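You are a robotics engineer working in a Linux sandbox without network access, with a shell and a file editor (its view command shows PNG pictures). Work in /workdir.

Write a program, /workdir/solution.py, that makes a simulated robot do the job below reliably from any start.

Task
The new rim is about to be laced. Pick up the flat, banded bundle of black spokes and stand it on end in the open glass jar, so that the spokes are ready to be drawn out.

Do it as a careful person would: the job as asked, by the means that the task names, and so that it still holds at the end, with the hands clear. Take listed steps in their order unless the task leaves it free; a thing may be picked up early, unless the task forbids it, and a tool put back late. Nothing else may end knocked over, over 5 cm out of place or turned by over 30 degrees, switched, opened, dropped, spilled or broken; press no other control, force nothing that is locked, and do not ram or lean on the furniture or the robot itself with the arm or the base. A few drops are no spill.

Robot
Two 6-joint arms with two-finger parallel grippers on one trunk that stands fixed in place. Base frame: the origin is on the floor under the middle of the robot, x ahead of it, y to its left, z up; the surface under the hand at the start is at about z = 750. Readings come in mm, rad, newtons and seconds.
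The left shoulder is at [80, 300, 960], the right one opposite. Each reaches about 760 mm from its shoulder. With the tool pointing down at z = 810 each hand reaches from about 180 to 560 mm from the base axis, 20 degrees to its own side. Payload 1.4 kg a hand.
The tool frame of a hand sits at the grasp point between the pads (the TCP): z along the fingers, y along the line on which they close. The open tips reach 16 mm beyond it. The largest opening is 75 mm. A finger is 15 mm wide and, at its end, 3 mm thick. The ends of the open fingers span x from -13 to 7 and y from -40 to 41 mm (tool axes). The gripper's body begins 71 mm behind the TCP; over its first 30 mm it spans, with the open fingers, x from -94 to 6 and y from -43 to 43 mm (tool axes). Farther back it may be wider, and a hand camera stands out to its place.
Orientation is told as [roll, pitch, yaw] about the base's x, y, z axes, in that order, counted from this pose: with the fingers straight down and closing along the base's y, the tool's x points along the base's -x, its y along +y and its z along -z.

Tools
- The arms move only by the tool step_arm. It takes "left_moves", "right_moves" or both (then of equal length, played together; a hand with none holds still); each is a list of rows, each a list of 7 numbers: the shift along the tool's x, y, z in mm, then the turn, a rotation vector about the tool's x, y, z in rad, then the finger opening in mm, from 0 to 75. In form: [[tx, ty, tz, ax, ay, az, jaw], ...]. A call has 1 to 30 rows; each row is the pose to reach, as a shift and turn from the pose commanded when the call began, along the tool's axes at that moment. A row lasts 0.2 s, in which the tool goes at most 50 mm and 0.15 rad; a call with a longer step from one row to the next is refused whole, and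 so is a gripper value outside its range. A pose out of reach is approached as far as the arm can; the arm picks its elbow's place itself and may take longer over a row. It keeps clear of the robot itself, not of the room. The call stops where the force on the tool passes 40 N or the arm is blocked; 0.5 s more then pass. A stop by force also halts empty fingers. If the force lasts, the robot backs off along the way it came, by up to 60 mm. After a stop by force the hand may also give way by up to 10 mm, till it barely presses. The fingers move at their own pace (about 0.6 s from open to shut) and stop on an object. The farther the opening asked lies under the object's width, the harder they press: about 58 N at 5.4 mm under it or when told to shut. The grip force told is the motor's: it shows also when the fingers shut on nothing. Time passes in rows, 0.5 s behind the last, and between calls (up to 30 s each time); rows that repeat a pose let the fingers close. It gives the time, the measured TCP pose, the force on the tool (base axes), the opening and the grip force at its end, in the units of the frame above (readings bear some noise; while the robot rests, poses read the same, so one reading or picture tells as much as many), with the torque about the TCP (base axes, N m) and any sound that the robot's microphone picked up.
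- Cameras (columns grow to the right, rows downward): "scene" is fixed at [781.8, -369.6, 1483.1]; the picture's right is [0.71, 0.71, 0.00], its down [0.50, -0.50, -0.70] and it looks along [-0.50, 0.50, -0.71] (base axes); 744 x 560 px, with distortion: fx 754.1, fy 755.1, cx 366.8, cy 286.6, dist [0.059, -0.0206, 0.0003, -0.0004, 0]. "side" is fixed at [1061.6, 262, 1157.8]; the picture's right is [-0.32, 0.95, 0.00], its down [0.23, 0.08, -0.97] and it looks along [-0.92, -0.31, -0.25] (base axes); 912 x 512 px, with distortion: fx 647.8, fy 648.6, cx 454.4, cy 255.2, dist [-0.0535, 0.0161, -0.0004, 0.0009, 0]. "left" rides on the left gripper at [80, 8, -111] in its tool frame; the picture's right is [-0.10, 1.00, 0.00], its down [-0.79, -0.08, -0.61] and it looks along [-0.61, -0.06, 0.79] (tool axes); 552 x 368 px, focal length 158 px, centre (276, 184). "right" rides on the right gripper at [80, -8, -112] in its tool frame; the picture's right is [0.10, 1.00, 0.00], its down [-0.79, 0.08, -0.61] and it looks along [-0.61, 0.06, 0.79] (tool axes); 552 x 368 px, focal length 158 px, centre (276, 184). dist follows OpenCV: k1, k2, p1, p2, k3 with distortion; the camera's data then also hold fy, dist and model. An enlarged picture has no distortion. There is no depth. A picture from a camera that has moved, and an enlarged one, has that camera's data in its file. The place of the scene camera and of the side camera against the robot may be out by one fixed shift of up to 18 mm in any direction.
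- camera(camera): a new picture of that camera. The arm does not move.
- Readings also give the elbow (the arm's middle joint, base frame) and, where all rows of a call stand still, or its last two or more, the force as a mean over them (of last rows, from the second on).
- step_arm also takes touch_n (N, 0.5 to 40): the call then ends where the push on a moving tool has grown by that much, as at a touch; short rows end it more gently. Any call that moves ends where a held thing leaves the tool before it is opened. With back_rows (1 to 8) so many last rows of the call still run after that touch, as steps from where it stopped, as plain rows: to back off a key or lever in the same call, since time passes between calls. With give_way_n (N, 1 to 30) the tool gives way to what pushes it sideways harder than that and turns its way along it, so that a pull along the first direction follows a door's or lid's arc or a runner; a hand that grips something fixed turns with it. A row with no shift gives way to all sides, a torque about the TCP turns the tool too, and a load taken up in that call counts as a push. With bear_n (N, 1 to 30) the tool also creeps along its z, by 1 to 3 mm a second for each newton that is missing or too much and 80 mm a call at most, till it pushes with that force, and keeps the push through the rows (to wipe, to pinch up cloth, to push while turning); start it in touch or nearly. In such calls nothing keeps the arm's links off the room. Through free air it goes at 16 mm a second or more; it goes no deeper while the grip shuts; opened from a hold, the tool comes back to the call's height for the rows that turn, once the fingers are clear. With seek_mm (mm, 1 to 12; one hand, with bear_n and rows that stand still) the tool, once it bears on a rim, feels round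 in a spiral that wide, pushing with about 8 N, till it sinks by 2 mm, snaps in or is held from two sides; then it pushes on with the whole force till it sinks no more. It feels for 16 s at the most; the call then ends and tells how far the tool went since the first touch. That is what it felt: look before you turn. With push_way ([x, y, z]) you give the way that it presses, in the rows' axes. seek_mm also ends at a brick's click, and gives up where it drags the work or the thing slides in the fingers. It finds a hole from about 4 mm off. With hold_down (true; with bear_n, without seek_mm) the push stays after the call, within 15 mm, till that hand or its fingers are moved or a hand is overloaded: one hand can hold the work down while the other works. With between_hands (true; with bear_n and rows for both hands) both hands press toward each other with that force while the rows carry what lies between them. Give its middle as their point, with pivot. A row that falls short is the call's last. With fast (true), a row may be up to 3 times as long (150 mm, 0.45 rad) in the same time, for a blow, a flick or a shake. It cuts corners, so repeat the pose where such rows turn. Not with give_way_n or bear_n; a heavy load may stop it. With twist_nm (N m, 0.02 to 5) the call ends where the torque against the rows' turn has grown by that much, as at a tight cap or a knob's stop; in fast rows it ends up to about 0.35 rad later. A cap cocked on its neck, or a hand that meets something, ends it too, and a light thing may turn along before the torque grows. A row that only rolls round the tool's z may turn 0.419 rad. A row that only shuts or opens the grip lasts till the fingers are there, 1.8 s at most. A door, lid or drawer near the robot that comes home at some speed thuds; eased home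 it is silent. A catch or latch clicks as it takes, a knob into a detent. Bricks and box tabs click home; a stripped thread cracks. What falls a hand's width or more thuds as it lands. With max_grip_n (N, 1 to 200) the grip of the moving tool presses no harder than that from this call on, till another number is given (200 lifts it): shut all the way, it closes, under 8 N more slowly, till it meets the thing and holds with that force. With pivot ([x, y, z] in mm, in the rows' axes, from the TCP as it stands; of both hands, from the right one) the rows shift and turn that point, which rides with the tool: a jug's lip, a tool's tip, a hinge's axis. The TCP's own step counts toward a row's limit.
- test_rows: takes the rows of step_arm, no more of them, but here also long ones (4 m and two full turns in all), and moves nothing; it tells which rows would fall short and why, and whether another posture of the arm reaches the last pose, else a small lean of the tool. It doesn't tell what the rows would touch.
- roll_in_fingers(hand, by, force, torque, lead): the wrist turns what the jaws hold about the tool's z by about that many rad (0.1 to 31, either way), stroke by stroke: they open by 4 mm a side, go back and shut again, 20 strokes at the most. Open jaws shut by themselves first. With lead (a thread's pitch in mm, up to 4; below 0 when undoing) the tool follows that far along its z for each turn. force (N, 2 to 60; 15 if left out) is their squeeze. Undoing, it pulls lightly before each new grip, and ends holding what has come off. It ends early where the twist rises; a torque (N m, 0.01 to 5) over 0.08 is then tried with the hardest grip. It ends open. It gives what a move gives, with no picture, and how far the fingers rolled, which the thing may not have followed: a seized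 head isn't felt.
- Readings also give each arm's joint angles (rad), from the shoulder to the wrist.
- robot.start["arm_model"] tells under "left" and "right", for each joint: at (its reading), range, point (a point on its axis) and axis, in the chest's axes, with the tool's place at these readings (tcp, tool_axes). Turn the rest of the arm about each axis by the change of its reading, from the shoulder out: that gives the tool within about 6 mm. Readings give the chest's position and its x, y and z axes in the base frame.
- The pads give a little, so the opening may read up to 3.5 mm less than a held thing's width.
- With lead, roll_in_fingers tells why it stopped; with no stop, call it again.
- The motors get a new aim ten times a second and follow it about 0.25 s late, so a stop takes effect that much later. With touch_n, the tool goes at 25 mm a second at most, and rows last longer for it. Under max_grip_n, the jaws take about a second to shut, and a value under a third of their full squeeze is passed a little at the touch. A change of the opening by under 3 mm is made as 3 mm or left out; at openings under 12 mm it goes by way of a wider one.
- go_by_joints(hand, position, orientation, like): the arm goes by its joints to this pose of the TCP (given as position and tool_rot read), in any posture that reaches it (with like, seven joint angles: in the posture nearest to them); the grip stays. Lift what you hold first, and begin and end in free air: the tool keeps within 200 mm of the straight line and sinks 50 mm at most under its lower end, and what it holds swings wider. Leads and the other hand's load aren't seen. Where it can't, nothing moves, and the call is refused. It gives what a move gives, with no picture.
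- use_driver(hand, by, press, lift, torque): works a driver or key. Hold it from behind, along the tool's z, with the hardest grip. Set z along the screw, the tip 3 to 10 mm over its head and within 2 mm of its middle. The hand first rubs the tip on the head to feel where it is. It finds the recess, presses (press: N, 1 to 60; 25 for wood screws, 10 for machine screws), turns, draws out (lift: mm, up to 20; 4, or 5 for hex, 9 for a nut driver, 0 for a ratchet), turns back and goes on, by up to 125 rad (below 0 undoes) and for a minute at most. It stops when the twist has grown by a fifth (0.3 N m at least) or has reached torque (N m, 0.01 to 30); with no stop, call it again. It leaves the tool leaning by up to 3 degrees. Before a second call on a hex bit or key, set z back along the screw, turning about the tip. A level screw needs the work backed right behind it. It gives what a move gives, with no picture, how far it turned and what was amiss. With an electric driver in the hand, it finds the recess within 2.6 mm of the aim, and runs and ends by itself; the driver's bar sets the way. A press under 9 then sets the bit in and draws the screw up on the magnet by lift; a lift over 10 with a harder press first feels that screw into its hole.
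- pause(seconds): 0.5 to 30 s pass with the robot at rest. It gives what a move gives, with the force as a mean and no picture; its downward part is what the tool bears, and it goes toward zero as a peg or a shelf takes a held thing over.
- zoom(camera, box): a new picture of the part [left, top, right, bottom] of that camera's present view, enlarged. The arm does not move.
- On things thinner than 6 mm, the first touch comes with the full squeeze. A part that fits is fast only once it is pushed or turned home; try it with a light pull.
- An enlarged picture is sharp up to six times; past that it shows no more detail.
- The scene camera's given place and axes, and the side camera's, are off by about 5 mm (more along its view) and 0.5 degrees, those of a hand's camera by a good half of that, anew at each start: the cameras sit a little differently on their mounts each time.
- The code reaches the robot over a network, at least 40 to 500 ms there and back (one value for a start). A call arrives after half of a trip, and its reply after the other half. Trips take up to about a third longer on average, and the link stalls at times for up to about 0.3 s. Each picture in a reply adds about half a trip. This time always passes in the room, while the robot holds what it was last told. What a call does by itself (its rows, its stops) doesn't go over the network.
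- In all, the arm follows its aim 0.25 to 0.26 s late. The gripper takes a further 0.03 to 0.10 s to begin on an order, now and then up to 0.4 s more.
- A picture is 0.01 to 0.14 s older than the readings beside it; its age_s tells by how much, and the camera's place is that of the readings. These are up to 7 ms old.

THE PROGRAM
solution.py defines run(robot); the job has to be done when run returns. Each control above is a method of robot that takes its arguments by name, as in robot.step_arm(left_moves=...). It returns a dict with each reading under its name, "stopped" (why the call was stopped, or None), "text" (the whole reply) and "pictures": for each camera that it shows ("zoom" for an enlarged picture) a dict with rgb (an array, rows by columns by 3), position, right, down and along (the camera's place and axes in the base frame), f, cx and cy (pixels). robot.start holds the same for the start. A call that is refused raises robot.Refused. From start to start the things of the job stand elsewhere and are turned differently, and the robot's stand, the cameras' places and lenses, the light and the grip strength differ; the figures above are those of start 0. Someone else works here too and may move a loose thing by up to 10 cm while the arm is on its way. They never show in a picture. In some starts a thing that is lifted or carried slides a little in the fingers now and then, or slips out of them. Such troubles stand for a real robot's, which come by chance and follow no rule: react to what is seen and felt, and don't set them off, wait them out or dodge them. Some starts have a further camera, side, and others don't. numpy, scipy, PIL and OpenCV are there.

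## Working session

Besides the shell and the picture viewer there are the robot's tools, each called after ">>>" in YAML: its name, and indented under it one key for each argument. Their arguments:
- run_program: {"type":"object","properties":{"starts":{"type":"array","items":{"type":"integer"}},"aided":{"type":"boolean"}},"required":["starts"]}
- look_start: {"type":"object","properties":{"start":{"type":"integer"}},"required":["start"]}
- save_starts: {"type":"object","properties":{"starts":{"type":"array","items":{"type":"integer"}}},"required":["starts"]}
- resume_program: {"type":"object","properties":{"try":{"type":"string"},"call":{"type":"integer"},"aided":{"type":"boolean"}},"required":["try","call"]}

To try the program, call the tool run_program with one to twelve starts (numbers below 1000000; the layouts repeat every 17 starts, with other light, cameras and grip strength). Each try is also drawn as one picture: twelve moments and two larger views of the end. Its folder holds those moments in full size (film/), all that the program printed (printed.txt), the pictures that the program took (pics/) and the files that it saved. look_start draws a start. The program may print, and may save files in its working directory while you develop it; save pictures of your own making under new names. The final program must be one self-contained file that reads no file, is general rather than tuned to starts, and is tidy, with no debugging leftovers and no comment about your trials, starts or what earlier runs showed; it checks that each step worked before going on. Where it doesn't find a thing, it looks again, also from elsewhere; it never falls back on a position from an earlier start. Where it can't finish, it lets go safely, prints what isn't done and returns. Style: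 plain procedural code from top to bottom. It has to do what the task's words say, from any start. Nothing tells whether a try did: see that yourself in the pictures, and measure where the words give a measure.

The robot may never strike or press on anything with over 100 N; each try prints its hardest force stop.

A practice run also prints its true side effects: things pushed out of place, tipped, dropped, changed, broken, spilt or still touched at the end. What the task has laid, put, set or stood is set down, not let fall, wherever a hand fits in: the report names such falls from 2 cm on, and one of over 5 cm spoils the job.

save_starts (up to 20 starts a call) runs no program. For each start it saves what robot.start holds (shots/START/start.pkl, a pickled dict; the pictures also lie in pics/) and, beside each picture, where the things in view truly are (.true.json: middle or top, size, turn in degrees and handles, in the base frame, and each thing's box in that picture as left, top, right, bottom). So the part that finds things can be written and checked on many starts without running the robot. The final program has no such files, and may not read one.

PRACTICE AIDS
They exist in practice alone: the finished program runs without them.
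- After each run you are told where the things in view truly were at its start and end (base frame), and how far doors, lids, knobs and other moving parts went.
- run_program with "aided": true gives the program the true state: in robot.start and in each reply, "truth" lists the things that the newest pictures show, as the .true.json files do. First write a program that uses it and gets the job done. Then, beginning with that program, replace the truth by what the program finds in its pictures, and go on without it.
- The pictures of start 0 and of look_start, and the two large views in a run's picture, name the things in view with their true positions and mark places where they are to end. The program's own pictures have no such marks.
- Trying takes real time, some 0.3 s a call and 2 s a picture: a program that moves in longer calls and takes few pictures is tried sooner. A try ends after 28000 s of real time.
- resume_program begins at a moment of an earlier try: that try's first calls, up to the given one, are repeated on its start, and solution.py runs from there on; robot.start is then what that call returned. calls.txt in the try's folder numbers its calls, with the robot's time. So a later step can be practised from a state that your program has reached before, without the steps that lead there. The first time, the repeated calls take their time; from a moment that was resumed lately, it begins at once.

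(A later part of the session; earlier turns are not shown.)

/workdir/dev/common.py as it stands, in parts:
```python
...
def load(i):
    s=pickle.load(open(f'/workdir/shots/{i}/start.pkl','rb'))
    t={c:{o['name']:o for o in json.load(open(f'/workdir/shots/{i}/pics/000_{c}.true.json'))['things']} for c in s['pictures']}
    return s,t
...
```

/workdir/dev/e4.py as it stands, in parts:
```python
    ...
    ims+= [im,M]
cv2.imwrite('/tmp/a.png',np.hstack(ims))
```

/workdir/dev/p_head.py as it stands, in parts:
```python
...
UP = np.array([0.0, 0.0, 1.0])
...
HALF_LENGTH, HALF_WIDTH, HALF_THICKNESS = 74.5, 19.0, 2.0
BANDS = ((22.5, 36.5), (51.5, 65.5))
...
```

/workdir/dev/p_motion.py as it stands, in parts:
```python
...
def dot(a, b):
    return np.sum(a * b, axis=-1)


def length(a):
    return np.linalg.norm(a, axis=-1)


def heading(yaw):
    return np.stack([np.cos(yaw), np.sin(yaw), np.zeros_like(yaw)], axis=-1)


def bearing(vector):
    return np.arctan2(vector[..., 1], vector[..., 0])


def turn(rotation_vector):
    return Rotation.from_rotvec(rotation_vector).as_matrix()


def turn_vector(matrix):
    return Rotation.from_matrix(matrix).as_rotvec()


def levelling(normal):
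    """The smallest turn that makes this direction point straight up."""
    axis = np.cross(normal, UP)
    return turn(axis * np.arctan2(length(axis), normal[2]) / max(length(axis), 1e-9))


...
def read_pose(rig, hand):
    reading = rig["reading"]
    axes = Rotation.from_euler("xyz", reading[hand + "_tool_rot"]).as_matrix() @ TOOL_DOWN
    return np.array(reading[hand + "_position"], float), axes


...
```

>>> run_program:
  starts: [2,5,11,16]
  aided: true

```text
start 2: the program ran to its end; ended at 31 s after 22 calls; force stops 0; side effects: none; picture: runs/006_start2/film.png
truly, at the start (base frame, mm): bundle of spokes middle [455.0, -70.0, 752.0], turned 119.0 degrees; glass jar middle [600.0, 50.0, 801.0], turned -90.0 degrees; spoke nipple middle [658.0, 324.0, 870.0], turned 27.0 degrees; spoke nipple middle [663.0, 290.0, 876.0], turned 37.0 degrees; spoke nipple middle [661.0, 359.0, 863.0], turned 42.0 degrees; spanner middle [635.0, -350.0, 754.0], turned -78.0 degrees; spoke nipple middle [675.0, 256.0, 878.0], turned 32.0 degrees; spoke nipple middle [672.0, 392.0, 853.0], turned 23.0 degrees; spoke nipple middle [694.0, 226.0, 878.0], turned 31.0 degrees; spoke 3 anticlockwise of the valve hole middle [721.0, 308.0, 842.0], turned to -0.0 degrees (shut 0.0, open 25.0); spoke 5 anticlockwise of the valve hole middle [724.0, 292.0, 842.0], turned to 0.0 degrees (shut 0.0, open 25.0); spoke 4 anticlockwise of the valve hole middle [728.0, 318.0, 867.0], turned to -0.0 degrees (shut 0.0, open 25.0); spoke 2 anticlockwise of the valve hole middle [727.0, 333.0, 862.0], turned to -0.0 degrees (shut 0.0, open 25.0); spoke nipple middle [718.0, 200.0, 875.0], turned 34.0 degrees; spoke 1 anticlockwise of the valve hole middle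 [733.0, 369.0, 825.0], turned to -0.0 degrees (shut 0.0, open 25.0); spoke 27 anticlockwise of the valve hole middle [743.0, 382.0, 822.0], turned to -0.0 degrees (shut 0.0, open 25.0)
truly, at the end (base frame, mm): bundle of spokes middle [455.0, -70.0, 752.0], turned 119.0 degrees; glass jar middle [600.0, 50.0, 801.0], turned -90.0 degrees; spoke nipple middle [661.0, 359.0, 863.0], turned 42.0 degrees; spoke nipple middle [658.0, 324.0, 870.0], turned 27.0 degrees; spoke nipple middle [672.0, 392.0, 853.0], turned 23.0 degrees; spoke nipple middle [663.0, 290.0, 876.0], turned 37.0 degrees; spoke nipple middle [675.0, 256.0, 878.0], turned 32.0 degrees; spanner middle [635.0, -350.0, 754.0], turned -78.0 degrees; spoke nipple middle [694.0, 226.0, 878.0], turned 31.0 degrees; spoke nipple middle [718.0, 200.0, 875.0], turned 34.0 degrees; spoke nipple middle [748.0, 181.0, 870.0], turned 22.0 degrees; axle nut middle [740.0, -285.0, 754.0], turned -90.0 degrees; spoke 2 anticlockwise of the valve hole middle [727.0, 333.0, 862.0], turned to -0.0 degrees (shut 0.0, open 25.0); spoke 4 anticlockwise of the valve hole middle [728.0, 318.0, 867.0], turned to -0.0 degrees (shut 0.0, open 25.0); spoke 3 anticlockwise of the valve hole middle [721.0, 308.0, 842.0], turned to -0.0 degrees (shut 0.0, open 25.0); spoke 1 anticlockwise of the valve hole middle [733.0, 369.0, 825.0], turned to -0.0 degrees (shut 0.0, open 25.0)
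truly, parts that move: spoke 3 anticlockwise of the valve hole turns from 0 (shut) to 25 (open) degrees: -0 at the start, -0 to -0 on the way, -0 at the end; spoke 5 anticlockwise of the valve hole turns from 0 (shut) to 25 (open) degrees: 0 at the start, 0 to 0 on the way, 0 at the end; spoke 4 anticlockwise of the valve hole turns from 0 (shut) to 25 (open) degrees: -0 at the start, -0 to -0 on the way, -0 at the end; spoke 2 anticlockwise of the valve hole turns from 0 (shut) to 25 (open) degrees: -0 at the start, -0 to -0 on the way, -0 at the end; spoke 1 anticlockwise of the valve hole turns from 0 (shut) to 25 (open) degrees: -0 at the start, -0 to -0 on the way, -0 at the end; spoke 27 anticlockwise of the valve hole turns from 0 (shut) to 25 (open) degrees: -0 at the start, -0 to -0 on the way, -0 at the end; kitchen scale tare button slides from 0 (shut) to 2 (open) mm: -0 at the start, -0 to -0 on the way, -0 at the end
park True
park True
0.495912204218213 right 0.3
True
high [ 0.1 -0.3  2. ] None
True
mid [-3.5  0.6  3.6] None
True
back [-3.4  0.8 -7.5] None
True
low [ 0.7 -0.2  2.9] None
True
roll [1.3 0.9 4.5] None
True
roll2 [-0.4 -1.6 -5.2] None

start 5: the program ran to its end; ended at 32 s after 21 calls; force stops 0; side effects: none; picture: runs/006_start5/film.png
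truly, at the start (base frame, mm): bundle of spokes middle [418.0, -110.0, 752.0], turned 89.0 degrees; glass jar middle [600.0, 100.0, 801.0], turned -90.0 degrees; spoke nipple middle [663.0, 340.0, 876.0], turned 37.0 degrees; spoke nipple middle [658.0, 374.0, 870.0], turned 27.0 degrees; spanner middle [635.0, -300.0, 754.0], turned -78.0 degrees; spoke nipple middle [675.0, 306.0, 878.0], turned 32.0 degrees; spoke nipple middle [661.0, 409.0, 863.0], turned 42.0 degrees; spoke nipple middle [694.0, 276.0, 878.0], turned 31.0 degrees; spoke nipple middle [718.0, 250.0, 875.0], turned 34.0 degrees; spoke 3 anticlockwise of the valve hole middle [721.0, 358.0, 842.0], turned to -0.0 degrees (shut 0.0, open 25.0); spoke 5 anticlockwise of the valve hole middle [724.0, 342.0, 842.0], turned to 0.0 degrees (shut 0.0, open 25.0); spoke 4 anticlockwise of the valve hole middle [728.0, 368.0, 867.0], turned to -0.0 degrees (shut 0.0, open 25.0); spoke nipple middle [748.0, 231.0, 870.0], turned 22.0 degrees; spoke 6 anticlockwise of the valve hole middle [756.0, 309.0, 867.0], turned to -0.0 degrees (shut 0.0, open 25.0); spoke 1 anticlockwise of the valve hole middle [733.0, 419.0, 825.0], turned to -0.0 degrees (shut 0.0, open 25.0); spoke 7 anticlockwise of the valve hole middle [765.0, 292.0, 842.0], turned to 0.0 degrees (shut 0.0, open 25.0)
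truly, at the end (base frame, mm): bundle of spokes middle [418.0, -110.0, 752.0], turned 89.0 degrees; glass jar middle [600.0, 100.0, 801.0], turned -90.0 degrees; spoke nipple middle [658.0, 374.0, 870.0], turned 27.0 degrees; spoke nipple middle [661.0, 409.0, 863.0], turned 42.0 degrees; spoke nipple middle [663.0, 340.0, 876.0], turned 37.0 degrees; spanner middle [635.0, -300.0, 754.0], turned -78.0 degrees; spoke nipple middle [675.0, 306.0, 878.0], turned 32.0 degrees; axle nut middle [740.0, -235.0, 754.0], turned -90.0 degrees; spoke nipple middle [694.0, 276.0, 878.0], turned 31.0 degrees; spoke 2 anticlockwise of the valve hole middle [727.0, 383.0, 862.0], turned to -0.0 degrees (shut 0.0, open 25.0); spoke 3 anticlockwise of the valve hole middle [721.0, 358.0, 842.0], turned to -0.0 degrees (shut 0.0, open 25.0); spoke 4 anticlockwise of the valve hole middle [728.0, 368.0, 867.0], turned to -0.0 degrees (shut 0.0, open 25.0); spoke 5 anticlockwise of the valve hole middle [724.0, 342.0, 842.0], turned to 0.0 degrees (shut 0.0, open 25.0); spoke 1 anticlockwise of the valve hole middle [733.0, 419.0, 825.0], turned to -0.0 degrees (shut 0.0, open 25.0); spoke nipple middle [718.0, 250.0, 875.0], turned 34.0 degrees; spoke 27 anticlockwise of the valve hole middle [743.0, 432.0, 822.0], turned to -0.0 degrees (shut 0.0, open 25.0)
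truly, parts that move: spoke 3 anticlockwise of the valve hole turns from 0 (shut) to 25 (open) degrees: -0 at the start, -0 to -0 on the way, -0 at the end; spoke 5 anticlockwise of the valve hole turns from 0 (shut) to 25 (open) degrees: 0 at the start, 0 to 0 on the way, 0 at the end; spoke 4 anticlockwise of the valve hole turns from 0 (shut) to 25 (open) degrees: -0 at the start, -0 to -0 on the way, -0 at the end; spoke 6 anticlockwise of the valve hole turns from 0 (shut) to 25 (open) degrees: -0 at the start, -0 to -0 on the way, -0 at the end; spoke 1 anticlockwise of the valve hole turns from 0 (shut) to 25 (open) degrees: -0 at the start, -0 to -0 on the way, -0 at the end; spoke 7 anticlockwise of the valve hole turns from 0 (shut) to 25 (open) degrees: 0 at the start, 0 to 0 on the way, 0 at the end; kitchen scale tare button slides from 0 (shut) to 2 (open) mm: -0 at the start, -0 to -0 on the way, -0 at the end; spoke 27 anticlockwise of the valve hole turns from 0 (shut) to 25 (open) degrees: -0 at the start, -0 to -0 on the way, -0 at the end
park True
park True
0.5091484200430905 right 0
True
high [ 0.4 -1.6  1.6] None
True
mid [-2.8 -1.1  3.5] None
True
back [-1.4  1.1 -4. ] None
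True
low [-0.  -1.4  3.5] None
True
roll [-0.3  1.3  3.2] None
True
roll2 [-0.4 -1.1 -4.1] None

start 11: the program ran to its end; ended at 31 s after 22 calls; force stops 0; side effects: none; picture: runs/006_start11/film.png
truly, at the start (base frame, mm): bundle of spokes middle [459.0, -83.0, 752.0], turned -163.0 degrees; glass jar middle [607.0, -6.0, 801.0], turned 11.0 degrees; spoke nipple middle [708.0, 324.0, 870.0], turned 27.0 degrees; spoke nipple middle [713.0, 290.0, 876.0], turned 37.0 degrees; spoke nipple middle [711.0, 359.0, 863.0], turned 42.0 degrees; spanner middle [685.0, -350.0, 754.0], turned -78.0 degrees; spoke nipple middle [722.0, 392.0, 853.0], turned 23.0 degrees; spoke nipple middle [739.0, 421.0, 843.0], turned 46.0 degrees; spoke 3 anticlockwise of the valve hole middle [771.0, 308.0, 842.0], turned to -0.0 degrees (shut 0.0, open 25.0); spoke 5 anticlockwise of the valve hole middle [774.0, 292.0, 842.0], turned to 0.0 degrees (shut 0.0, open 25.0); spoke 4 anticlockwise of the valve hole middle [778.0, 318.0, 867.0], turned to -0.0 degrees (shut 0.0, open 25.0); spoke 2 anticlockwise of the valve hole middle [777.0, 333.0, 862.0], turned to -0.0 degrees (shut 0.0, open 25.0); spoke 1 anticlockwise of the valve hole middle [783.0, 369.0, 825.0], turned to -0.0 degrees (shut 0.0, open 25.0); spoke 27 anticlockwise of the valve hole middle [793.0, 382.0, 822.0], turned to -0.0 degrees (shut 0.0, open 25.0); spoke 6 anticlockwise of the valve hole middle [806.0, 259.0, 867.0], turned to -0.0 degrees (shut 0.0, open 25.0); axle nut middle [790.0, -285.0, 754.0], turned -90.0 degrees
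truly, at the end (base frame, mm): bundle of spokes middle [459.0, -83.0, 752.0], turned -163.0 degrees; glass jar middle [607.0, -6.0, 801.0], turned 11.0 degrees; spanner middle [685.0, -350.0, 754.0], turned -78.0 degrees; axle nut middle [790.0, -285.0, 754.0], turned -90.0 degrees; kitchen scale tare button middle [694.0, -625.0, 769.0], slid to -0.0 (shut 0.0, open 2.0)
truly, parts that move: spoke 3 anticlockwise of the valve hole turns from 0 (shut) to 25 (open) degrees: -0 at the start, -0 to -0 on the way, -0 at the end; spoke 5 anticlockwise of the valve hole turns from 0 (shut) to 25 (open) degrees: 0 at the start, 0 to 0 on the way, 0 at the end; spoke 4 anticlockwise of the valve hole turns from 0 (shut) to 25 (open) degrees: -0 at the start, -0 to -0 on the way, -0 at the end; spoke 2 anticlockwise of the valve hole turns from 0 (shut) to 25 (open) degrees: -0 at the start, -0 to -0 on the way, -0 at the end; spoke 1 anticlockwise of the valve hole turns from 0 (shut) to 25 (open) degrees: -0 at the start, -0 to -0 on the way, -0 at the end; spoke 27 anticlockwise of the valve hole turns from 0 (shut) to 25 (open) degrees: -0 at the start, -0 to -0 on the way, -0 at the end; spoke 6 anticlockwise of the valve hole turns from 0 (shut) to 25 (open) degrees: -0 at the start, -0 to -0 on the way, -0 at the end; spoke 28 anticlockwise of the valve hole turns from 0 (shut) to 25 (open) degrees: -0 at the start, -0 to -0 on the way, -0 at the end
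park True
park True
0.36980688872487655 left 0.3
True
high [0.6 2.5 3.3] None
True
mid [-1.6  0.1  4.5] None
True
back [-0.6 -0.7  4.5] None
True
low [ 0.5  1.  -0.6] None
True
roll [-1.5  2.5 -6.4] None
True
roll2 [ 1.1 -1.1  4. ] None

start 16: the program ran to its end; ended at 26 s after 21 calls; force stops 0; side effects: none; picture: runs/006_start16/film.png
truly, at the start (base frame, mm): bundle of spokes middle [476.0, -77.0, 752.0], turned -96.0 degrees; glass jar middle [481.0, 170.0, 801.0], turned -137.0 degrees; spanner middle [635.0, -250.0, 754.0], turned -78.0 degrees; spoke nipple middle [663.0, 390.0, 876.0], turned 37.0 degrees; spoke nipple middle [675.0, 356.0, 878.0], turned 32.0 degrees; spoke nipple middle [658.0, 424.0, 870.0], turned 27.0 degrees; spoke nipple middle [694.0, 326.0, 878.0], turned 31.0 degrees; spoke nipple middle [661.0, 459.0, 863.0], turned 42.0 degrees; spoke nipple middle [718.0, 300.0, 875.0], turned 34.0 degrees; spoke nipple middle [672.0, 492.0, 853.0], turned 23.0 degrees; spoke 5 anticlockwise of the valve hole middle [724.0, 392.0, 842.0], turned to 0.0 degrees (shut 0.0, open 25.0); spoke 3 anticlockwise of the valve hole middle [721.0, 408.0, 842.0], turned to -0.0 degrees (shut 0.0, open 25.0); spoke nipple middle [748.0, 281.0, 870.0], turned 22.0 degrees; spoke 4 anticlockwise of the valve hole middle [728.0, 418.0, 867.0], turned to -0.0 degrees (shut 0.0, open 25.0); kitchen scale tare button middle [644.0, -525.0, 769.0], slid to -0.0 (shut 0.0, open 2.0); spoke 2 anticlockwise of the valve hole middle [727.0, 433.0, 862.0], turned to -0.0 degrees (shut 0.0, open 25.0)
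truly, at the end (base frame, mm): bundle of spokes middle [476.0, -77.0, 752.0], turned -96.0 degrees; glass jar middle [481.0, 170.0, 801.0], turned -137.0 degrees; spanner middle [635.0, -250.0, 754.0], turned -78.0 degrees; axle nut middle [740.0, -185.0, 754.0], turned -90.0 degrees; spoke nipple middle [658.0, 424.0, 870.0], turned 27.0 degrees; spoke nipple middle [663.0, 390.0, 876.0], turned 37.0 degrees; spoke nipple middle [661.0, 459.0, 863.0], turned 42.0 degrees; spoke nipple middle [675.0, 356.0, 878.0], turned 32.0 degrees; spoke nipple middle [672.0, 492.0, 853.0], turned 23.0 degrees; oily sprocket middle [775.0, -320.0, 751.0], turned -90.0 degrees; spoke nipple middle [694.0, 326.0, 878.0], turned 31.0 degrees; spoke 3 anticlockwise of the valve hole middle [721.0, 408.0, 842.0], turned to -0.0 degrees (shut 0.0, open 25.0); spoke 4 anticlockwise of the valve hole middle [728.0, 418.0, 867.0], turned to -0.0 degrees (shut 0.0, open 25.0); spoke 2 anticlockwise of the valve hole middle [727.0, 433.0, 862.0], turned to -0.0 degrees (shut 0.0, open 25.0); spoke 5 anticlockwise of the valve hole middle [724.0, 392.0, 842.0], turned to 0.0 degrees (shut 0.0, open 25.0); spoke nipple middle [718.0, 300.0, 875.0], turned 34.0 degrees
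truly, parts that move: spoke 5 anticlockwise of the valve hole turns from 0 (shut) to 25 (open) degrees: 0 at the start, 0 to 0 on the way, 0 at the end; spoke 3 anticlockwise of the valve hole turns from 0 (shut) to 25 (open) degrees: -0 at the start, -0 to -0 on the way, -0 at the end; spoke 4 anticlockwise of the valve hole turns from 0 (shut) to 25 (open) degrees: -0 at the start, -0 to -0 on the way, -0 at the end; kitchen scale tare button slides from 0 (shut) to 2 (open) mm: -0 at the start, -0 to -0 on the way, -0 at the end; spoke 2 anticlockwise of the valve hole turns from 0 (shut) to 25 (open) degrees: -0 at the start, -0 to -0 on the way, -0 at the end; spoke 6 anticlockwise of the valve hole turns from 0 (shut) to 25 (open) degrees: -0 at the start, -0 to -0 on the way, -0 at the end; spoke 1 anticlockwise of the valve hole turns from 0 (shut) to 25 (open) degrees: -0 at the start, -0 to -0 on the way, -0 at the end
park True
park True
0.3225318194270764 right 0.3
True
high [-0.1 -1.9  1.4] None
True
mid [-1.5 -2.9  2.9] None
True
back [-2.  -1.4  3.4] None
True
low [2.8 1.8 5.4] None
True
roll [-1.9  0.8 -4.5] None
True
roll2 [0.2 0.5 2.5] None
```

```bash
cd /workdir/dev; cat > p_vision.py <<'E'

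# ---------------------------------------------------------------- seeing

def project(picture, points):
    """Pixel places of points; those behind the camera land far outside the picture."""
    offset = points - picture["position"]
    depth = np.maximum(offset @ picture["along"], 1e-3)
    x = np.clip(offset @ picture["right"] / depth, -5, 5)
    y = np.clip(offset @ picture["down"] / depth, -5, 5)
    if picture.get("dist") is not None:
        k1, k2, p1, p2, k3 = picture["dist"][:5]
        r2 = np.minimum(x * x + y * y, 1.5)
        gain = 1 + r2 * (k1 + r2 * (k2 + r2 * k3))
        x, y = (x * gain + 2 * p1 * x * y + p2 * (r2 + 2 * x * x),
                y * gain + 2 * p2 * x * y + p1 * (r2 + 2 * y * y))
    return np.stack([picture["cx"] + picture["f"] * x,
                     picture["cy"] + picture.get("fy", picture["f"]) * y], axis=-1)


def in_view(picture, pixels, border=2.0):
    height, width = picture["rgb"].shape[:2]
    return ((pixels > border) & (pixels < np.array([width, height]) - 1 - border)).all(axis=-1)


def pixels_per_mm(picture, point):
    return picture["f"] / max((point - picture["position"]) @ picture["along"], 50.0)


def sample(image, pixels):
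    """The image's values at the pixel places, zero outside it."""
    flat = pixels.reshape(-1, 2).astype(np.float32)
    grid = np.resize(flat, (len(flat) // 1024 + 1, 1024, 2))
    values = cv2.remap(image, grid, None, cv2.INTER_LINEAR).reshape(-1, *image.shape[2:])
    return values[:len(flat)].reshape(pixels.shape[:-1] + image.shape[2:])


def tone(picture, blur):
    """Log brightness, weighted so that the wood stands out from the spokes."""
    rgb = picture["rgb"].astype(np.float32)
    return cv2.GaussianBlur(np.log(0.6 * rgb[..., 0] + 0.4 * rgb[..., 1] + 25), (0, 0), blur)


def shoot(rig, camera):
    return rig["robot"].camera(camera=camera)["pictures"][camera]


def enlarge(rig, camera, picture, points):
    """A new, enlarged picture round the points; `picture` is a plain one from the same place."""
    size = np.array(picture["rgb"].shape[1::-1], float)
    pixels = np.clip(project(picture, points), 0, size)
    low, high = pixels.min(axis=0), pixels.max(axis=0)
    half = np.clip(((high - low) / size).max(), 0.2, 0.95) * size / 2
    middle = np.clip((low + high) / 2, half, size - half)
    box = [int(value) for value in (*(middle - half), *(middle + half))]
    return rig["robot"].zoom(camera=camera, box=box)["pictures"]["zoom"]


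def box_corners(pose, half_sizes):
    signs = np.array([[x, y, z] for x in (-1, 1) for y in (-1, 1) for z in (-1, 1)])
    return pose[0] + (signs * half_sizes) @ pose[1].T


def bundle_pattern(along, across):
    """The bundle's brightness against the table: bands 1, spokes -1."""
    body = (abs(along) < HALF_LENGTH) & (abs(across) < HALF_WIDTH)
    banded = sum((along > start) & (along < end) for start, end in BANDS)
    return (body * (2.0 * banded - 1)).astype(np.float32)


def find_bundle(picture, middle, reach):
    """The best match for the bundle lying level at the height of `middle`, within reach of it."""
    step = 2.0
    along, across = np.meshgrid(np.arange(-86, 87, step), np.arange(-30, 31, step))
    template = cv2.GaussianBlur(bundle_pattern(along, across), (0, 0), 0.8)
    half = int((reach + 90) / step)
    x, y = np.meshgrid(*[np.arange(-half, half + 1) * step] * 2)
    image = tone(picture, max(0.5, pixels_per_mm(picture, middle)))
    grain = np.random.default_rng(0).normal(0, 0.05, x.shape).astype(np.float32)
    top = sample(image - np.median(image), project(picture, middle + np.stack([x, y, 0 * x], axis=-1)))
    best = (-1.0, None)
    for degrees in range(0, 360, 4):
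        spin = cv2.getRotationMatrix2D((half, half), degrees, 1)
        match = cv2.matchTemplate(cv2.warpAffine(top, spin, top.shape) + grain, template,
                                  cv2.TM_CCOEFF_NORMED)
        _, score, _, corner = cv2.minMaxLoc(match)
        if score > best[0]:
            centre = np.array(corner) + (np.array(template.shape[::-1]) - 1) / 2
            place = (cv2.invertAffineTransform(spin) @ np.r_[centre, 1] - half) * step
            best = score, (middle + np.r_[place, 0], turn(np.radians(degrees) * UP))
    return best


def bundle_edges():
    """Short pieces of the bundle's edges: middles, and normals toward the brighter side."""
    pieces = [[x, side * 18.4, 1, 0, side, 0]
              for side in (-1, 1) for x in (*np.arange(-62, 18, 7), 44)]
    for y in np.arange(-14, 15, 4):
        pieces += [[-HALF_LENGTH, y, 1, -1, 0, 0], [HALF_LENGTH, y, 1, 1, 0, 0]]
        for start, end in BANDS:
            pieces += [[start, y, HALF_THICKNESS, 1, 0, 0], [end, y, HALF_THICKNESS, -1, 0, 0]]
    pieces = np.array(pieces, float)
    ragged = pieces[:, 3] * (abs(pieces[:, 0]) > BANDS[1][0]) != 0
    return pieces[:, :3], pieces[:, 3:], np.where(ragged, 0.25, 1.0)


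def fit_bundle(picture, guess, turn_spread=0.08, depth_spread=15.0):
    """Fits the bundle's pose to its edges. Gives the share of edges in view that agree, and the pose."""
    points, normals, weights = bundle_edges()
    tangents = np.cross(UP, normals)
    scale = pixels_per_mm(picture, guess[0])
    image = tone(picture, max(0.6, 0.3 * scale))
    spreads = np.r_[30.0, 30.0, depth_spread, np.ones(3) * turn_spread]

    def posed(change):
        return guess[0] + guess[1] @ change[:3], guess[1] @ turn(change[3:])

    def pixels_of(change, local):
        position, axes = posed(change)
        return project(picture, position + local @ axes.T)

    change = np.zeros(6)
    for reach in (8.0, 6.0, 4.0, 2.5, 1.5, 1.5):
        offsets = np.linspace(-reach, reach, 61)
        strips = pixels_of(change, points[:, None, None] + offsets[:, None, None] * normals[:, None, None]
                           + np.linspace(-2, 2, 9)[:, None] * tangents[:, None, None])
        slopes = np.gradient(sample(image, strips).mean(axis=-1), offsets, axis=1)
        slopes *= in_view(picture, strips).all(axis=-1).astype(float)
        peaks = np.exp(12 * (slopes / np.maximum(slopes.max(axis=1, keepdims=True), 1e-6) - 1).clip(-5))
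        peaks *= abs(offsets - offsets[slopes.argmax(axis=1), None]) < 0.8
        found = points + (peaks @ offsets / peaks.sum(axis=1))[:, None] * normals
        visible = in_view(picture, pixels_of(change, points), 2 * scale)
        seen = visible & (slopes.max(axis=1) > 0.06)
        if seen.sum() < 20:
            return 0.0, guess
        targets = pixels_of(change, found)
        across = (pixels_of(change, found + tangents) - targets) @ [[0, 1], [-1, 0]]
        across /= length(across)[:, None] + 1e-9
        noise = max(0.08 * reach * scale, 0.3)

        def misfit(trial):
            errors = dot(pixels_of(trial, points) - targets, across) * weights * seen / noise
            return np.r_[errors, 0.5 * trial / spreads]

        change = least_squares(misfit, change, loss="cauchy", x_scale=spreads, max_nfev=20).x
    agree = seen & (abs(misfit(change)[:-6]) < 2.5)
    return agree.sum() / max(visible.sum(), 50), posed(change)

E
cat > draw.py <<'E'
import cv2, numpy as np
def draw_bundle(S,pic,pose,im=None,col=(0,255,0)):
    if im is None: im=np.ascontiguousarray((255*(pic['rgb'][...,::-1]/255.)**.8).astype(np.uint8))
    P,N,w=S.bundle_edges()
    for u,v in S.project(pic,pose[0]+P@pose[1].T): cv2.circle(im,(int(u*16),int(v*16)),16,col,-1,cv2.LINE_AA,4)
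    return im
def draw_jar(S,pic,pose,im=None,col=(0,255,0)):
    if im is None: im=np.ascontiguousarray((255*(pic['rgb'][...,::-1]/255.)**.8).astype(np.uint8))
    th=np.linspace(0,2*np.pi,36,endpoint=False)
    for r,z,w in S.JAR_RINGS:
        for u,v in S.project(pic,pose[0]+(r*S.heading(th)+z*S.UP)@pose[1].T): cv2.circle(im,(int(u*16),int(v*16)),14,col,-1,cv2.LINE_AA,4)
    return im
def text(im,t,row=0): cv2.putText(im,t,(4,14+16*row),0,.5,(0,255,255)); return im
def sheet(ims,cols,path='/tmp/a.png',w=None):
    if w: ims=[cv2.resize(i,(w,int(i.shape[0]*w/i.shape[1])),interpolation=cv2.INTER_AREA) for i in ims]
    h=max(i.shape[0] for i in ims); w=max(i.shape[1] for i in ims)
    M=np.zeros((h*-(-len(ims)//cols),w*cols,3),np.uint8)
    for k,i in enumerate(ims): M[h*(k//cols):h*(k//cols)+i.shape[0],w*(k%cols):w*(k%cols)+i.shape[1]]=i
    cv2.imwrite(path,M)
E
cat p_head.py p_motion.py p_vision.py > core.py
cat > e6.py <<'E'
import core as S, pickle, numpy as np, time
from draw import *
ims=[]
for st in (2,5,11,16):
    L=pickle.load(open(f'../runs/006_start{st}/log.pkl','rb'))
    b=[o for o in L[0][1]['truth'] if o['name'].startswith('bundle')][0]
    for e in L[1:]:
        tag,x,rd,h=e
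        pic=list(x['pictures'].values())[0]
        t=time.time()
        if not tag.endswith('z'): sc,g=S.find_bundle(pic,np.array(b['centre']),60); 
        q,pose=S.fit_bundle(pic,g)
        p,R=S.read_pose({'reading':rd},h)
        C=S.levelling(pose[1][:,2]); c=p+C@(pose[0]-p); Rb=C@pose[1]
        print(st,f'{tag:7s} {sc:.2f} {q:.2f}','tilt(u,v)',np.round(np.degrees(Rb.T@S.turn_vector(C))[:2],1),'pos',np.round(c-b['centre'],1),'yaw',round(np.degrees(S.bearing(Rb[:,0]))-b['yaw'],1),f'{time.time()-t:.1f}s')
        if tag in('highz','midz','lowz'): ims.append(text(draw_bundle(S,pic,pose),f'{st} {tag}'))
sheet(ims,3)
E
python3 e6.py
```

```text
2 high    0.90 0.95 tilt(u,v) [5.8 2.4] pos [-16.5   8.4  -3.4] yaw -0.9 0.2s
2 highz   0.90 0.93 tilt(u,v) [6.8 1.3] pos [-20.5   9.9  -2.6] yaw -1.2 0.1s
2 mid     0.93 0.97 tilt(u,v) [-0.4  2.6] pos [-4.8 11.5  0.3] yaw -1.0 0.2s
2 midz    0.93 0.95 tilt(u,v) [-0.7  1.7] pos [-5.5 12.8  0.6] yaw -0.8 0.1s
2 back    0.92 0.99 tilt(u,v) [1.4 1.2] pos [-6.3 11.9  1.1] yaw -0.9 0.2s
2 backz   0.92 0.95 tilt(u,v) [1.3 1. ] pos [-6.4 11.8  2.4] yaw -0.8 0.1s
2 low     0.92 0.96 tilt(u,v) [-1.4  2.1] pos [-7.4 13.9  0.3] yaw -0.4 0.2s
2 lowz    0.92 0.89 tilt(u,v) [-0.9  2. ] pos [-8.  13.9  1. ] yaw -0.5 0.1s
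2 roll    0.91 1.00 tilt(u,v) [-0.2  2.2] pos [-6.9 12.4 -0.4] yaw -0.8 0.2s
2 rollz   0.91 0.92 tilt(u,v) [-2.   2.1] pos [-5.9 13.2 -0.1] yaw -0.8 0.1s
2 roll2   0.87 0.97 tilt(u,v) [3.3 2.2] pos [-9.8 12.   2. ] yaw -0.9 0.2s
2 roll2z  0.87 0.86 tilt(u,v) [-9.7  4.4] pos [-2.9 14.9  3.8] yaw -0.2 0.1s
5 high    0.95 0.93 tilt(u,v) [ 0.7 -3.5] pos [-4.3  3.1 -6.2] yaw 0.9 0.2s
5 highz   0.95 0.86 tilt(u,v) [ 0.9 -4.1] pos [-5.4  4.7 -2.8] yaw 0.8 0.1s
5 mid     0.88 0.88 tilt(u,v) [-3.5 -3.8] pos [ 4.7 -1.8 -0.9] yaw 0.7 0.2s
5 midz    0.88 0.88 tilt(u,v) [-2.2 -3.5] pos [ 2.7 -1.8 -0.4] yaw 0.9 0.1s
5 back    0.94 0.89 tilt(u,v) [-0.9 -3. ] pos [ 0.8 -2.1 -0.8] yaw 0.7 0.2s
5 backz   0.94 0.85 tilt(u,v) [-1.7 -2.9] pos [ 1.3 -2.5  0.5] yaw 0.8 0.1s
5 low     0.84 0.86 tilt(u,v) [-1.7 -3. ] pos [ 0.7 -1.4 -0.5] yaw 1.1 0.2s
5 lowz    0.84 0.85 tilt(u,v) [-1.1  0.9] pos [-1.5 -1.8 -5.4] yaw 0.8 0.1s
5 roll    0.82 0.85 tilt(u,v) [-2. -3.] pos [ 1.8 -3.2 -0.7] yaw 0.9 0.2s
5 rollz   0.82 0.84 tilt(u,v) [-0.7  1.2] pos [-1.5 -4.2 -4.8] yaw 0.5 0.1s
5 roll2   0.82 0.88 tilt(u,v) [-1.3  0.1] pos [ 0.8 -1.4 -4.6] yaw 0.9 0.2s
5 roll2z  0.82 0.88 tilt(u,v) [-1.6  0.2] pos [ 0.7 -0.9 -4.4] yaw 1.0 0.1s
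11 high    0.91 0.95 tilt(u,v) [-2.8  1.3] pos [2.5 4.1 1.6] yaw -0.6 0.2s
11 highz   0.91 0.89 tilt(u,v) [-6.6  0.2] pos [-3.2 12.4 -0.2] yaw -0.9 0.1s
11 mid     0.93 0.82 tilt(u,v) [ 1.7 -0.2] pos [ 2.2 -3.8  2.9] yaw -0.4 0.2s
11 midz    0.93 0.72 tilt(u,v) [ 0.5 -0.3] pos [ 1.4 -2.3  1.6] yaw -0.5 0.1s
11 back    0.92 0.95 tilt(u,v) [ 1.9 -0.7] pos [ 1.3 -4.1  3.3] yaw -0.5 0.2s
11 backz   0.92 0.85 tilt(u,v) [ 1.5 -2.3] pos [-0.4 -4.4  4.9] yaw -0.6 0.1s
11 low     0.90 0.95 tilt(u,v) [ 1.3 -1. ] pos [-0.8 -5.5  5.4] yaw -0.7 0.5s
11 lowz    0.90 0.85 tilt(u,v) [-12.4   0.8] pos [-3.3  5.1  3.4] yaw -0.6 0.2s
11 roll    0.89 0.91 tilt(u,v) [-0.7 -2.4] pos [-0.2 -3.2  4.8] yaw -0.5 0.3s
11 rollz   0.89 0.85 tilt(u,v) [12.1 -0.1] pos [ 2.4 -9.4  5.1] yaw -0.5 0.1s
11 roll2   0.91 0.93 tilt(u,v) [ 2.5 -1.1] pos [-0.8 -6.3  3.6] yaw -0.9 0.2s
11 roll2z  0.91 0.85 tilt(u,v) [-4.9  0.2] pos [-1.7 -1.2  3.3] yaw -0.7 0.1s
16 high    0.96 1.00 tilt(u,v) [-4.2 -2. ] pos [-3.3 -0.2 -5.5] yaw -5.1 0.2s
16 highz   0.96 1.00 tilt(u,v) [-6.8 -3.1] pos [-10.6  -2.3  -5.7] yaw -5.0 0.3s
16 mid     0.95 0.99 tilt(u,v) [-3.4 -2.6] pos [ 2.3  0.5 -0.5] yaw -5.1 0.4s
16 midz    0.95 0.86 tilt(u,v) [-3.8 -3.2] pos [ 1.9 -0.2  0.4] yaw -5.1 0.2s
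16 back    0.94 1.00 tilt(u,v) [-2.5 -3.4] pos [-0.   0.2  0.6] yaw -5.1 0.5s
16 backz   0.94 0.93 tilt(u,v) [-2.  -3.7] pos [ 0.9 -0.4  1.7] yaw -4.9 0.2s
16 low     0.92 1.00 tilt(u,v) [-3.3 -2.8] pos [ 4.4 -1.4  0.2] yaw -5.2 0.4s
16 lowz    0.92 0.92 tilt(u,v) [10.3 -1.7] pos [15.3 -3.1 -0.3] yaw -5.2 0.3s
16 roll    0.90 0.96 tilt(u,v) [-6.2 -2.2] pos [3.2 0.4 1.1] yaw -5.1 0.5s
16 rollz   0.90 0.95 tilt(u,v) [ 7.3 -2. ] pos [11.3 -1.1  0.8] yaw -5.0 0.2s
16 roll2   0.92 1.00 tilt(u,v) [ 1.8 -3. ] pos [ 8.7 -2.  -0.2] yaw -5.5 0.4s
16 roll2z  0.92 0.89 tilt(u,v) [ 2.1 -3.3] pos [ 9.1 -2.5 -0.4] yaw -5.6 0.2s
```

View /tmp/a.png

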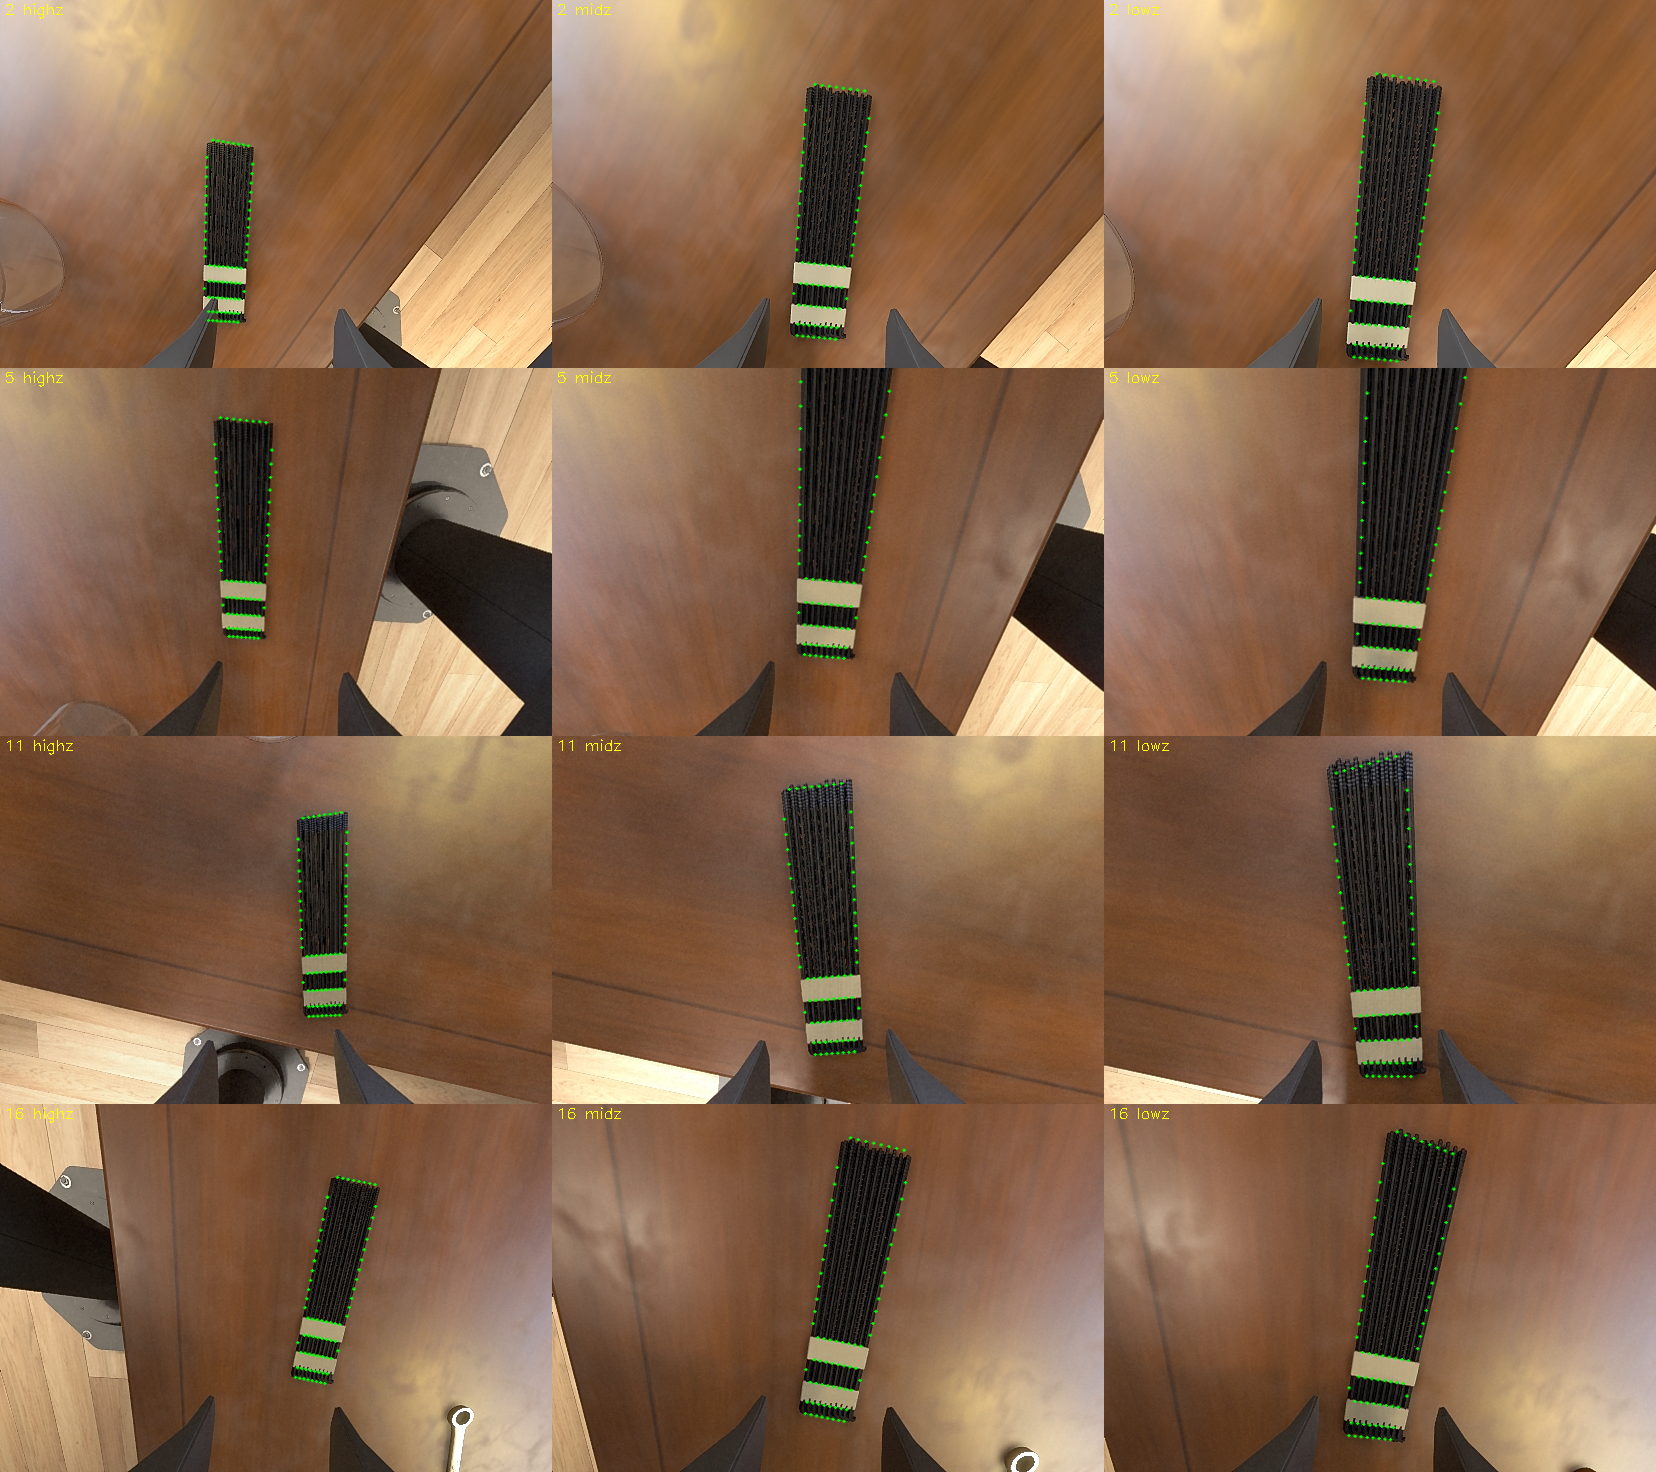

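```bash
cd /workdir/dev; cat > e7.py <<'E'
import core as S, pickle, numpy as np, time, cv2
from core import *
from draw import *
def grain(pic,fine,coarse):
    I=tone(pic,fine); I=I-cv2.GaussianBlur(I,(0,0),coarse)
    return I/np.sqrt(cv2.GaussianBlur(I*I,(0,0),2*coarse)+0.006**2)
def free(pic,P):
    uv=project(pic,P); H,W=pic['rgb'].shape[:2]
    return in_view(pic,uv,6)&(uv[...,1]<pic['cy']-36+0.35*(abs(uv[...,0]-pic['cx'])-60).clip(0))
def level(pa,pb,A,B,show=None):
    # A,B: bundle poses (level guess) in each picture's read frame
    g=np.arange(-190,191,2.5); x,y=np.meshgrid(g,g); L=np.stack([x,y,0*x-2],-1).reshape(-1,3)
    L=L[(np.hypot(L[:,0],L[:,1])<190)&~((abs(L[:,0])<85)&(abs(L[:,1])<29))]
    L=L[free(pa,A[0]+L@A[1].T)&free(pb,B[0]+L@B[1].T)]
    P,N,w=bundle_edges(); anchors=np.array([[-70,0,2.],[70,0,2],[30,18,2],[30,-18,2]])
    def poses(t):
        return (A[0]+t[0:3],A[1]@turn(t[3:6]+t[9:12]/2)),(B[0]+t[6:9],B[1]@turn(t[3:6]-t[9:12]/2))
    ta=project(pa,A[0]+anchors@A[1].T); tb=project(pb,B[0]+anchors@B[1].T)
    t=np.zeros(12); xs=np.r_[1,1,1,.01,.01,.01,1,1,1,.01,.01,.01]
    sa,sb=pixels_per_mm(pa,A[0]),pixels_per_mm(pb,B[0])
    for mm in (5,3,1.6):
        Ia,Ib=grain(pa,mm*sa,3*mm*sa),grain(pb,mm*sb,3*mm*sb)
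        def res(t):
            a,b=poses(t*xs)
            d=sample(Ia,project(pa,a[0]+L@a[1].T))-sample(Ib,project(pb,b[0]+L@b[1].T))
            return np.r_[d/.6,(project(pa,a[0]+anchors@a[1].T)-ta).ravel()*2,(project(pb,b[0]+anchors@b[1].T)-tb).ravel()*2,t[9:12]*1]
        for it in range(10):
            r=res(t); J=np.stack([(res(t+.3*e)-res(t-.3*e))/.6 for e in np.eye(12)],1)
            w=np.ones(len(r)); w[:len(L)]=1/(1+r[:len(L)]**2)
            t=t-1.5*np.linalg.solve(J.T@(J*w[:,None])+1e-2*np.eye(12),J.T@(w*r))
    a,b=poses(t*xs)
    if show is not None:
        G=np.stack([x,y,0*x-2],-1)
        show+=[cv2.cvtColor(np.clip(128+50*sample(I,project(p,o[0]+G@o[1].T)),0,255).astype(np.uint8),cv2.COLOR_GRAY2BGR) for I,p,o in((Ia,pa,a),(Ib,pb,b))]
    return a,b,np.mean(abs(r[:len(L)])<1),len(L),np.degrees(t[9:12]*.01)
show=[]
for st in (2,5,11,16):
    L=pickle.load(open(f'../runs/006_start{st}/log.pkl','rb'))
    b=[o for o in L[0][1]['truth'] if o['name'].startswith('bundle')][0]
    D={}
    for tag,x,rd,h in L[1:]:
        if tag.endswith('z'): continue
        pic=x['pictures'][h]
        sc,g=S.find_bundle(pic,np.array(b['centre']),60); q,pose=S.fit_bundle(pic,g,0.03)
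        D[tag]=pic,pose
    for a_,b_ in (('high','mid'),('high','low'),('high','back'),('mid','back'),('mid','low'),('back','low'),('high','roll'),('high','roll2')):
        t=time.time(); A,B,ok,n,dr=level(D[a_][0],D[b_][0],D[a_][1],D[b_][1],show if (a_,b_) in(('high','mid'),('mid','back')) else None)
        f=lambda A:np.round(np.degrees(A[1].T@turn_vector(levelling(A[1][:,2])))[:2],1)
        print(st,a_,b_,f(A),f(B),round(ok,2),n,np.round(dr,1),f'{time.time()-t:.1f}s')
sheet(show,4,w=400)
E
python3 e7.py
```

```text
2 high mid [1.3 2.6] [1.8 2.8] 0.94 7351 [ 4.9 -1.6  0.1] 0.8s
2 high low [3.  1.3] [3.2 2. ] 0.9 6616 [ 5.8 -0.3  0.4] 0.7s
2 high back [2.7 2.3] [3.2 2.4] 0.94 6907 [ 3.9 -0.3  0.2] 0.7s
2 mid back [1.2 3. ] [1.8 2.6] 0.93 5849 [-0.4  1.  -0.1] 0.7s
2 mid low [-0.4  0.7] [0.2 1. ] 0.98 6794 [1.9 1.  0.2] 0.8s
2 back low [1. 2.] [0.8 2.4] 0.91 5392 [ 2.1 -0.3  0.6] 0.6s
2 high roll [2.8 1.9] [3.  2.3] 0.91 6679 [ 5.  -0.8  0.2] 0.8s
2 high roll2 [ 1.1 -0.3] [2.3 1.3] 0.89 6386 [2.5 0.4 0.1] 0.8s
5 high mid [ 3.2 -4.5] [ 1.7 -6.4] 0.66 6615 [ 6.  -1.3  2.7] 0.9s
5 high low [ 3.7 -4.4] [ 1.6 -5.2] 0.65 5945 [ 3.3 -0.8  2.5] 0.8s
5 high back [4.1 0.1] [ 2.6 -0.5] 0.73 6377 [ 3.6 -0.6  0. ] 0.8s
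5 mid back [-0.8 -8.3] [-0.5 -7.6] 0.69 4803 [-2.2  0.  -1.7] 0.7s
5 mid low [-2.8 -4.9] [-2.4 -4.2] 0.87 5945 [-1.8  0.  -0. ] 0.8s
5 back low [ 1.1 -8.1] [ 1.1 -7.7] 0.68 4692 [0.2 0.5 1.4] 0.7s
5 high roll [ 4.7 -4.9] [ 2.  -3.6] 0.69 5945 [3.2 1.3 0. ] 0.8s
5 high roll2 [ 1.9 -4.9] [ 0.3 -4.3] 0.65 5940 [ 3.1 -2.8  3. ] 0.8s
11 high mid [ 1.3 -0.7] [ 0.7 -1. ] 0.69 7307 [-3.5  0.3 -0. ] 1.0s
11 high low [-1.4 -0.7] [-1.2 -0.9] 0.69 6334 [-2.7  1.4 -0.3] 0.8s
11 high back [-1.5  0.8] [-1.1  0.3] 0.62 6755 [-2.7  1.1 -0.6] 0.9s
11 mid back [3.3 1.1] [3.1 0.9] 0.63 5517 [-0.3  0.8  0.5] 0.7s
11 mid low [3.4 0.4] [2.7 0.1] 0.74 6334 [-0.6  0.7  0.2] 0.8s
11 back low [0.1 1.2] [-0.1  1. ] 0.64 4857 [ 0.  -0.2  0.1] 0.7s
11 high roll [-2.2  0.6] [-1.6 -0. ] 0.68 6143 [-0.9  2.4 -0.4] 0.7s
11 high roll2 [ 0.1 -0.4] [ 0.  -1.7] 0.69 6479 [-3.9  0.4 -0.3] 0.7s
16 high mid [-3.8 -4.1] [-2.6 -3.6] 0.79 7166 [ 0.9  1.2 -0. ] 0.8s
16 high low [-3.9 -3.7] [-2.3 -3.1] 0.77 6530 [ 1.4  1.5 -0.1] 0.8s
16 high back [-5.5 -0.9] [-3.5 -1. ] 0.74 6746 [ 0.6  1.5 -0.5] 0.8s
16 mid back [-4.5 -1.6] [-4.2 -1.4] 0.78 5424 [-0.7  1.  -0.6] 0.9s
16 mid low [-4.3 -2.5] [-3.7 -2.4] 0.88 6530 [ 0.6  0.4 -0.1] 1.3s
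16 back low [-4.1 -1.8] [-3.8 -1.9] 0.82 5188 [ 1.4 -0.7  0.5] 1.7s
16 high roll [-5.7 -3.3] [-3.3 -2.9] 0.76 6294 [ 5.2  0.8 -0.1] 1.7s
16 high roll2 [-3.6 -2.3] [-2.  -1.9] 0.76 6423 [-3.   1.4 -0.2] 0.8s
```

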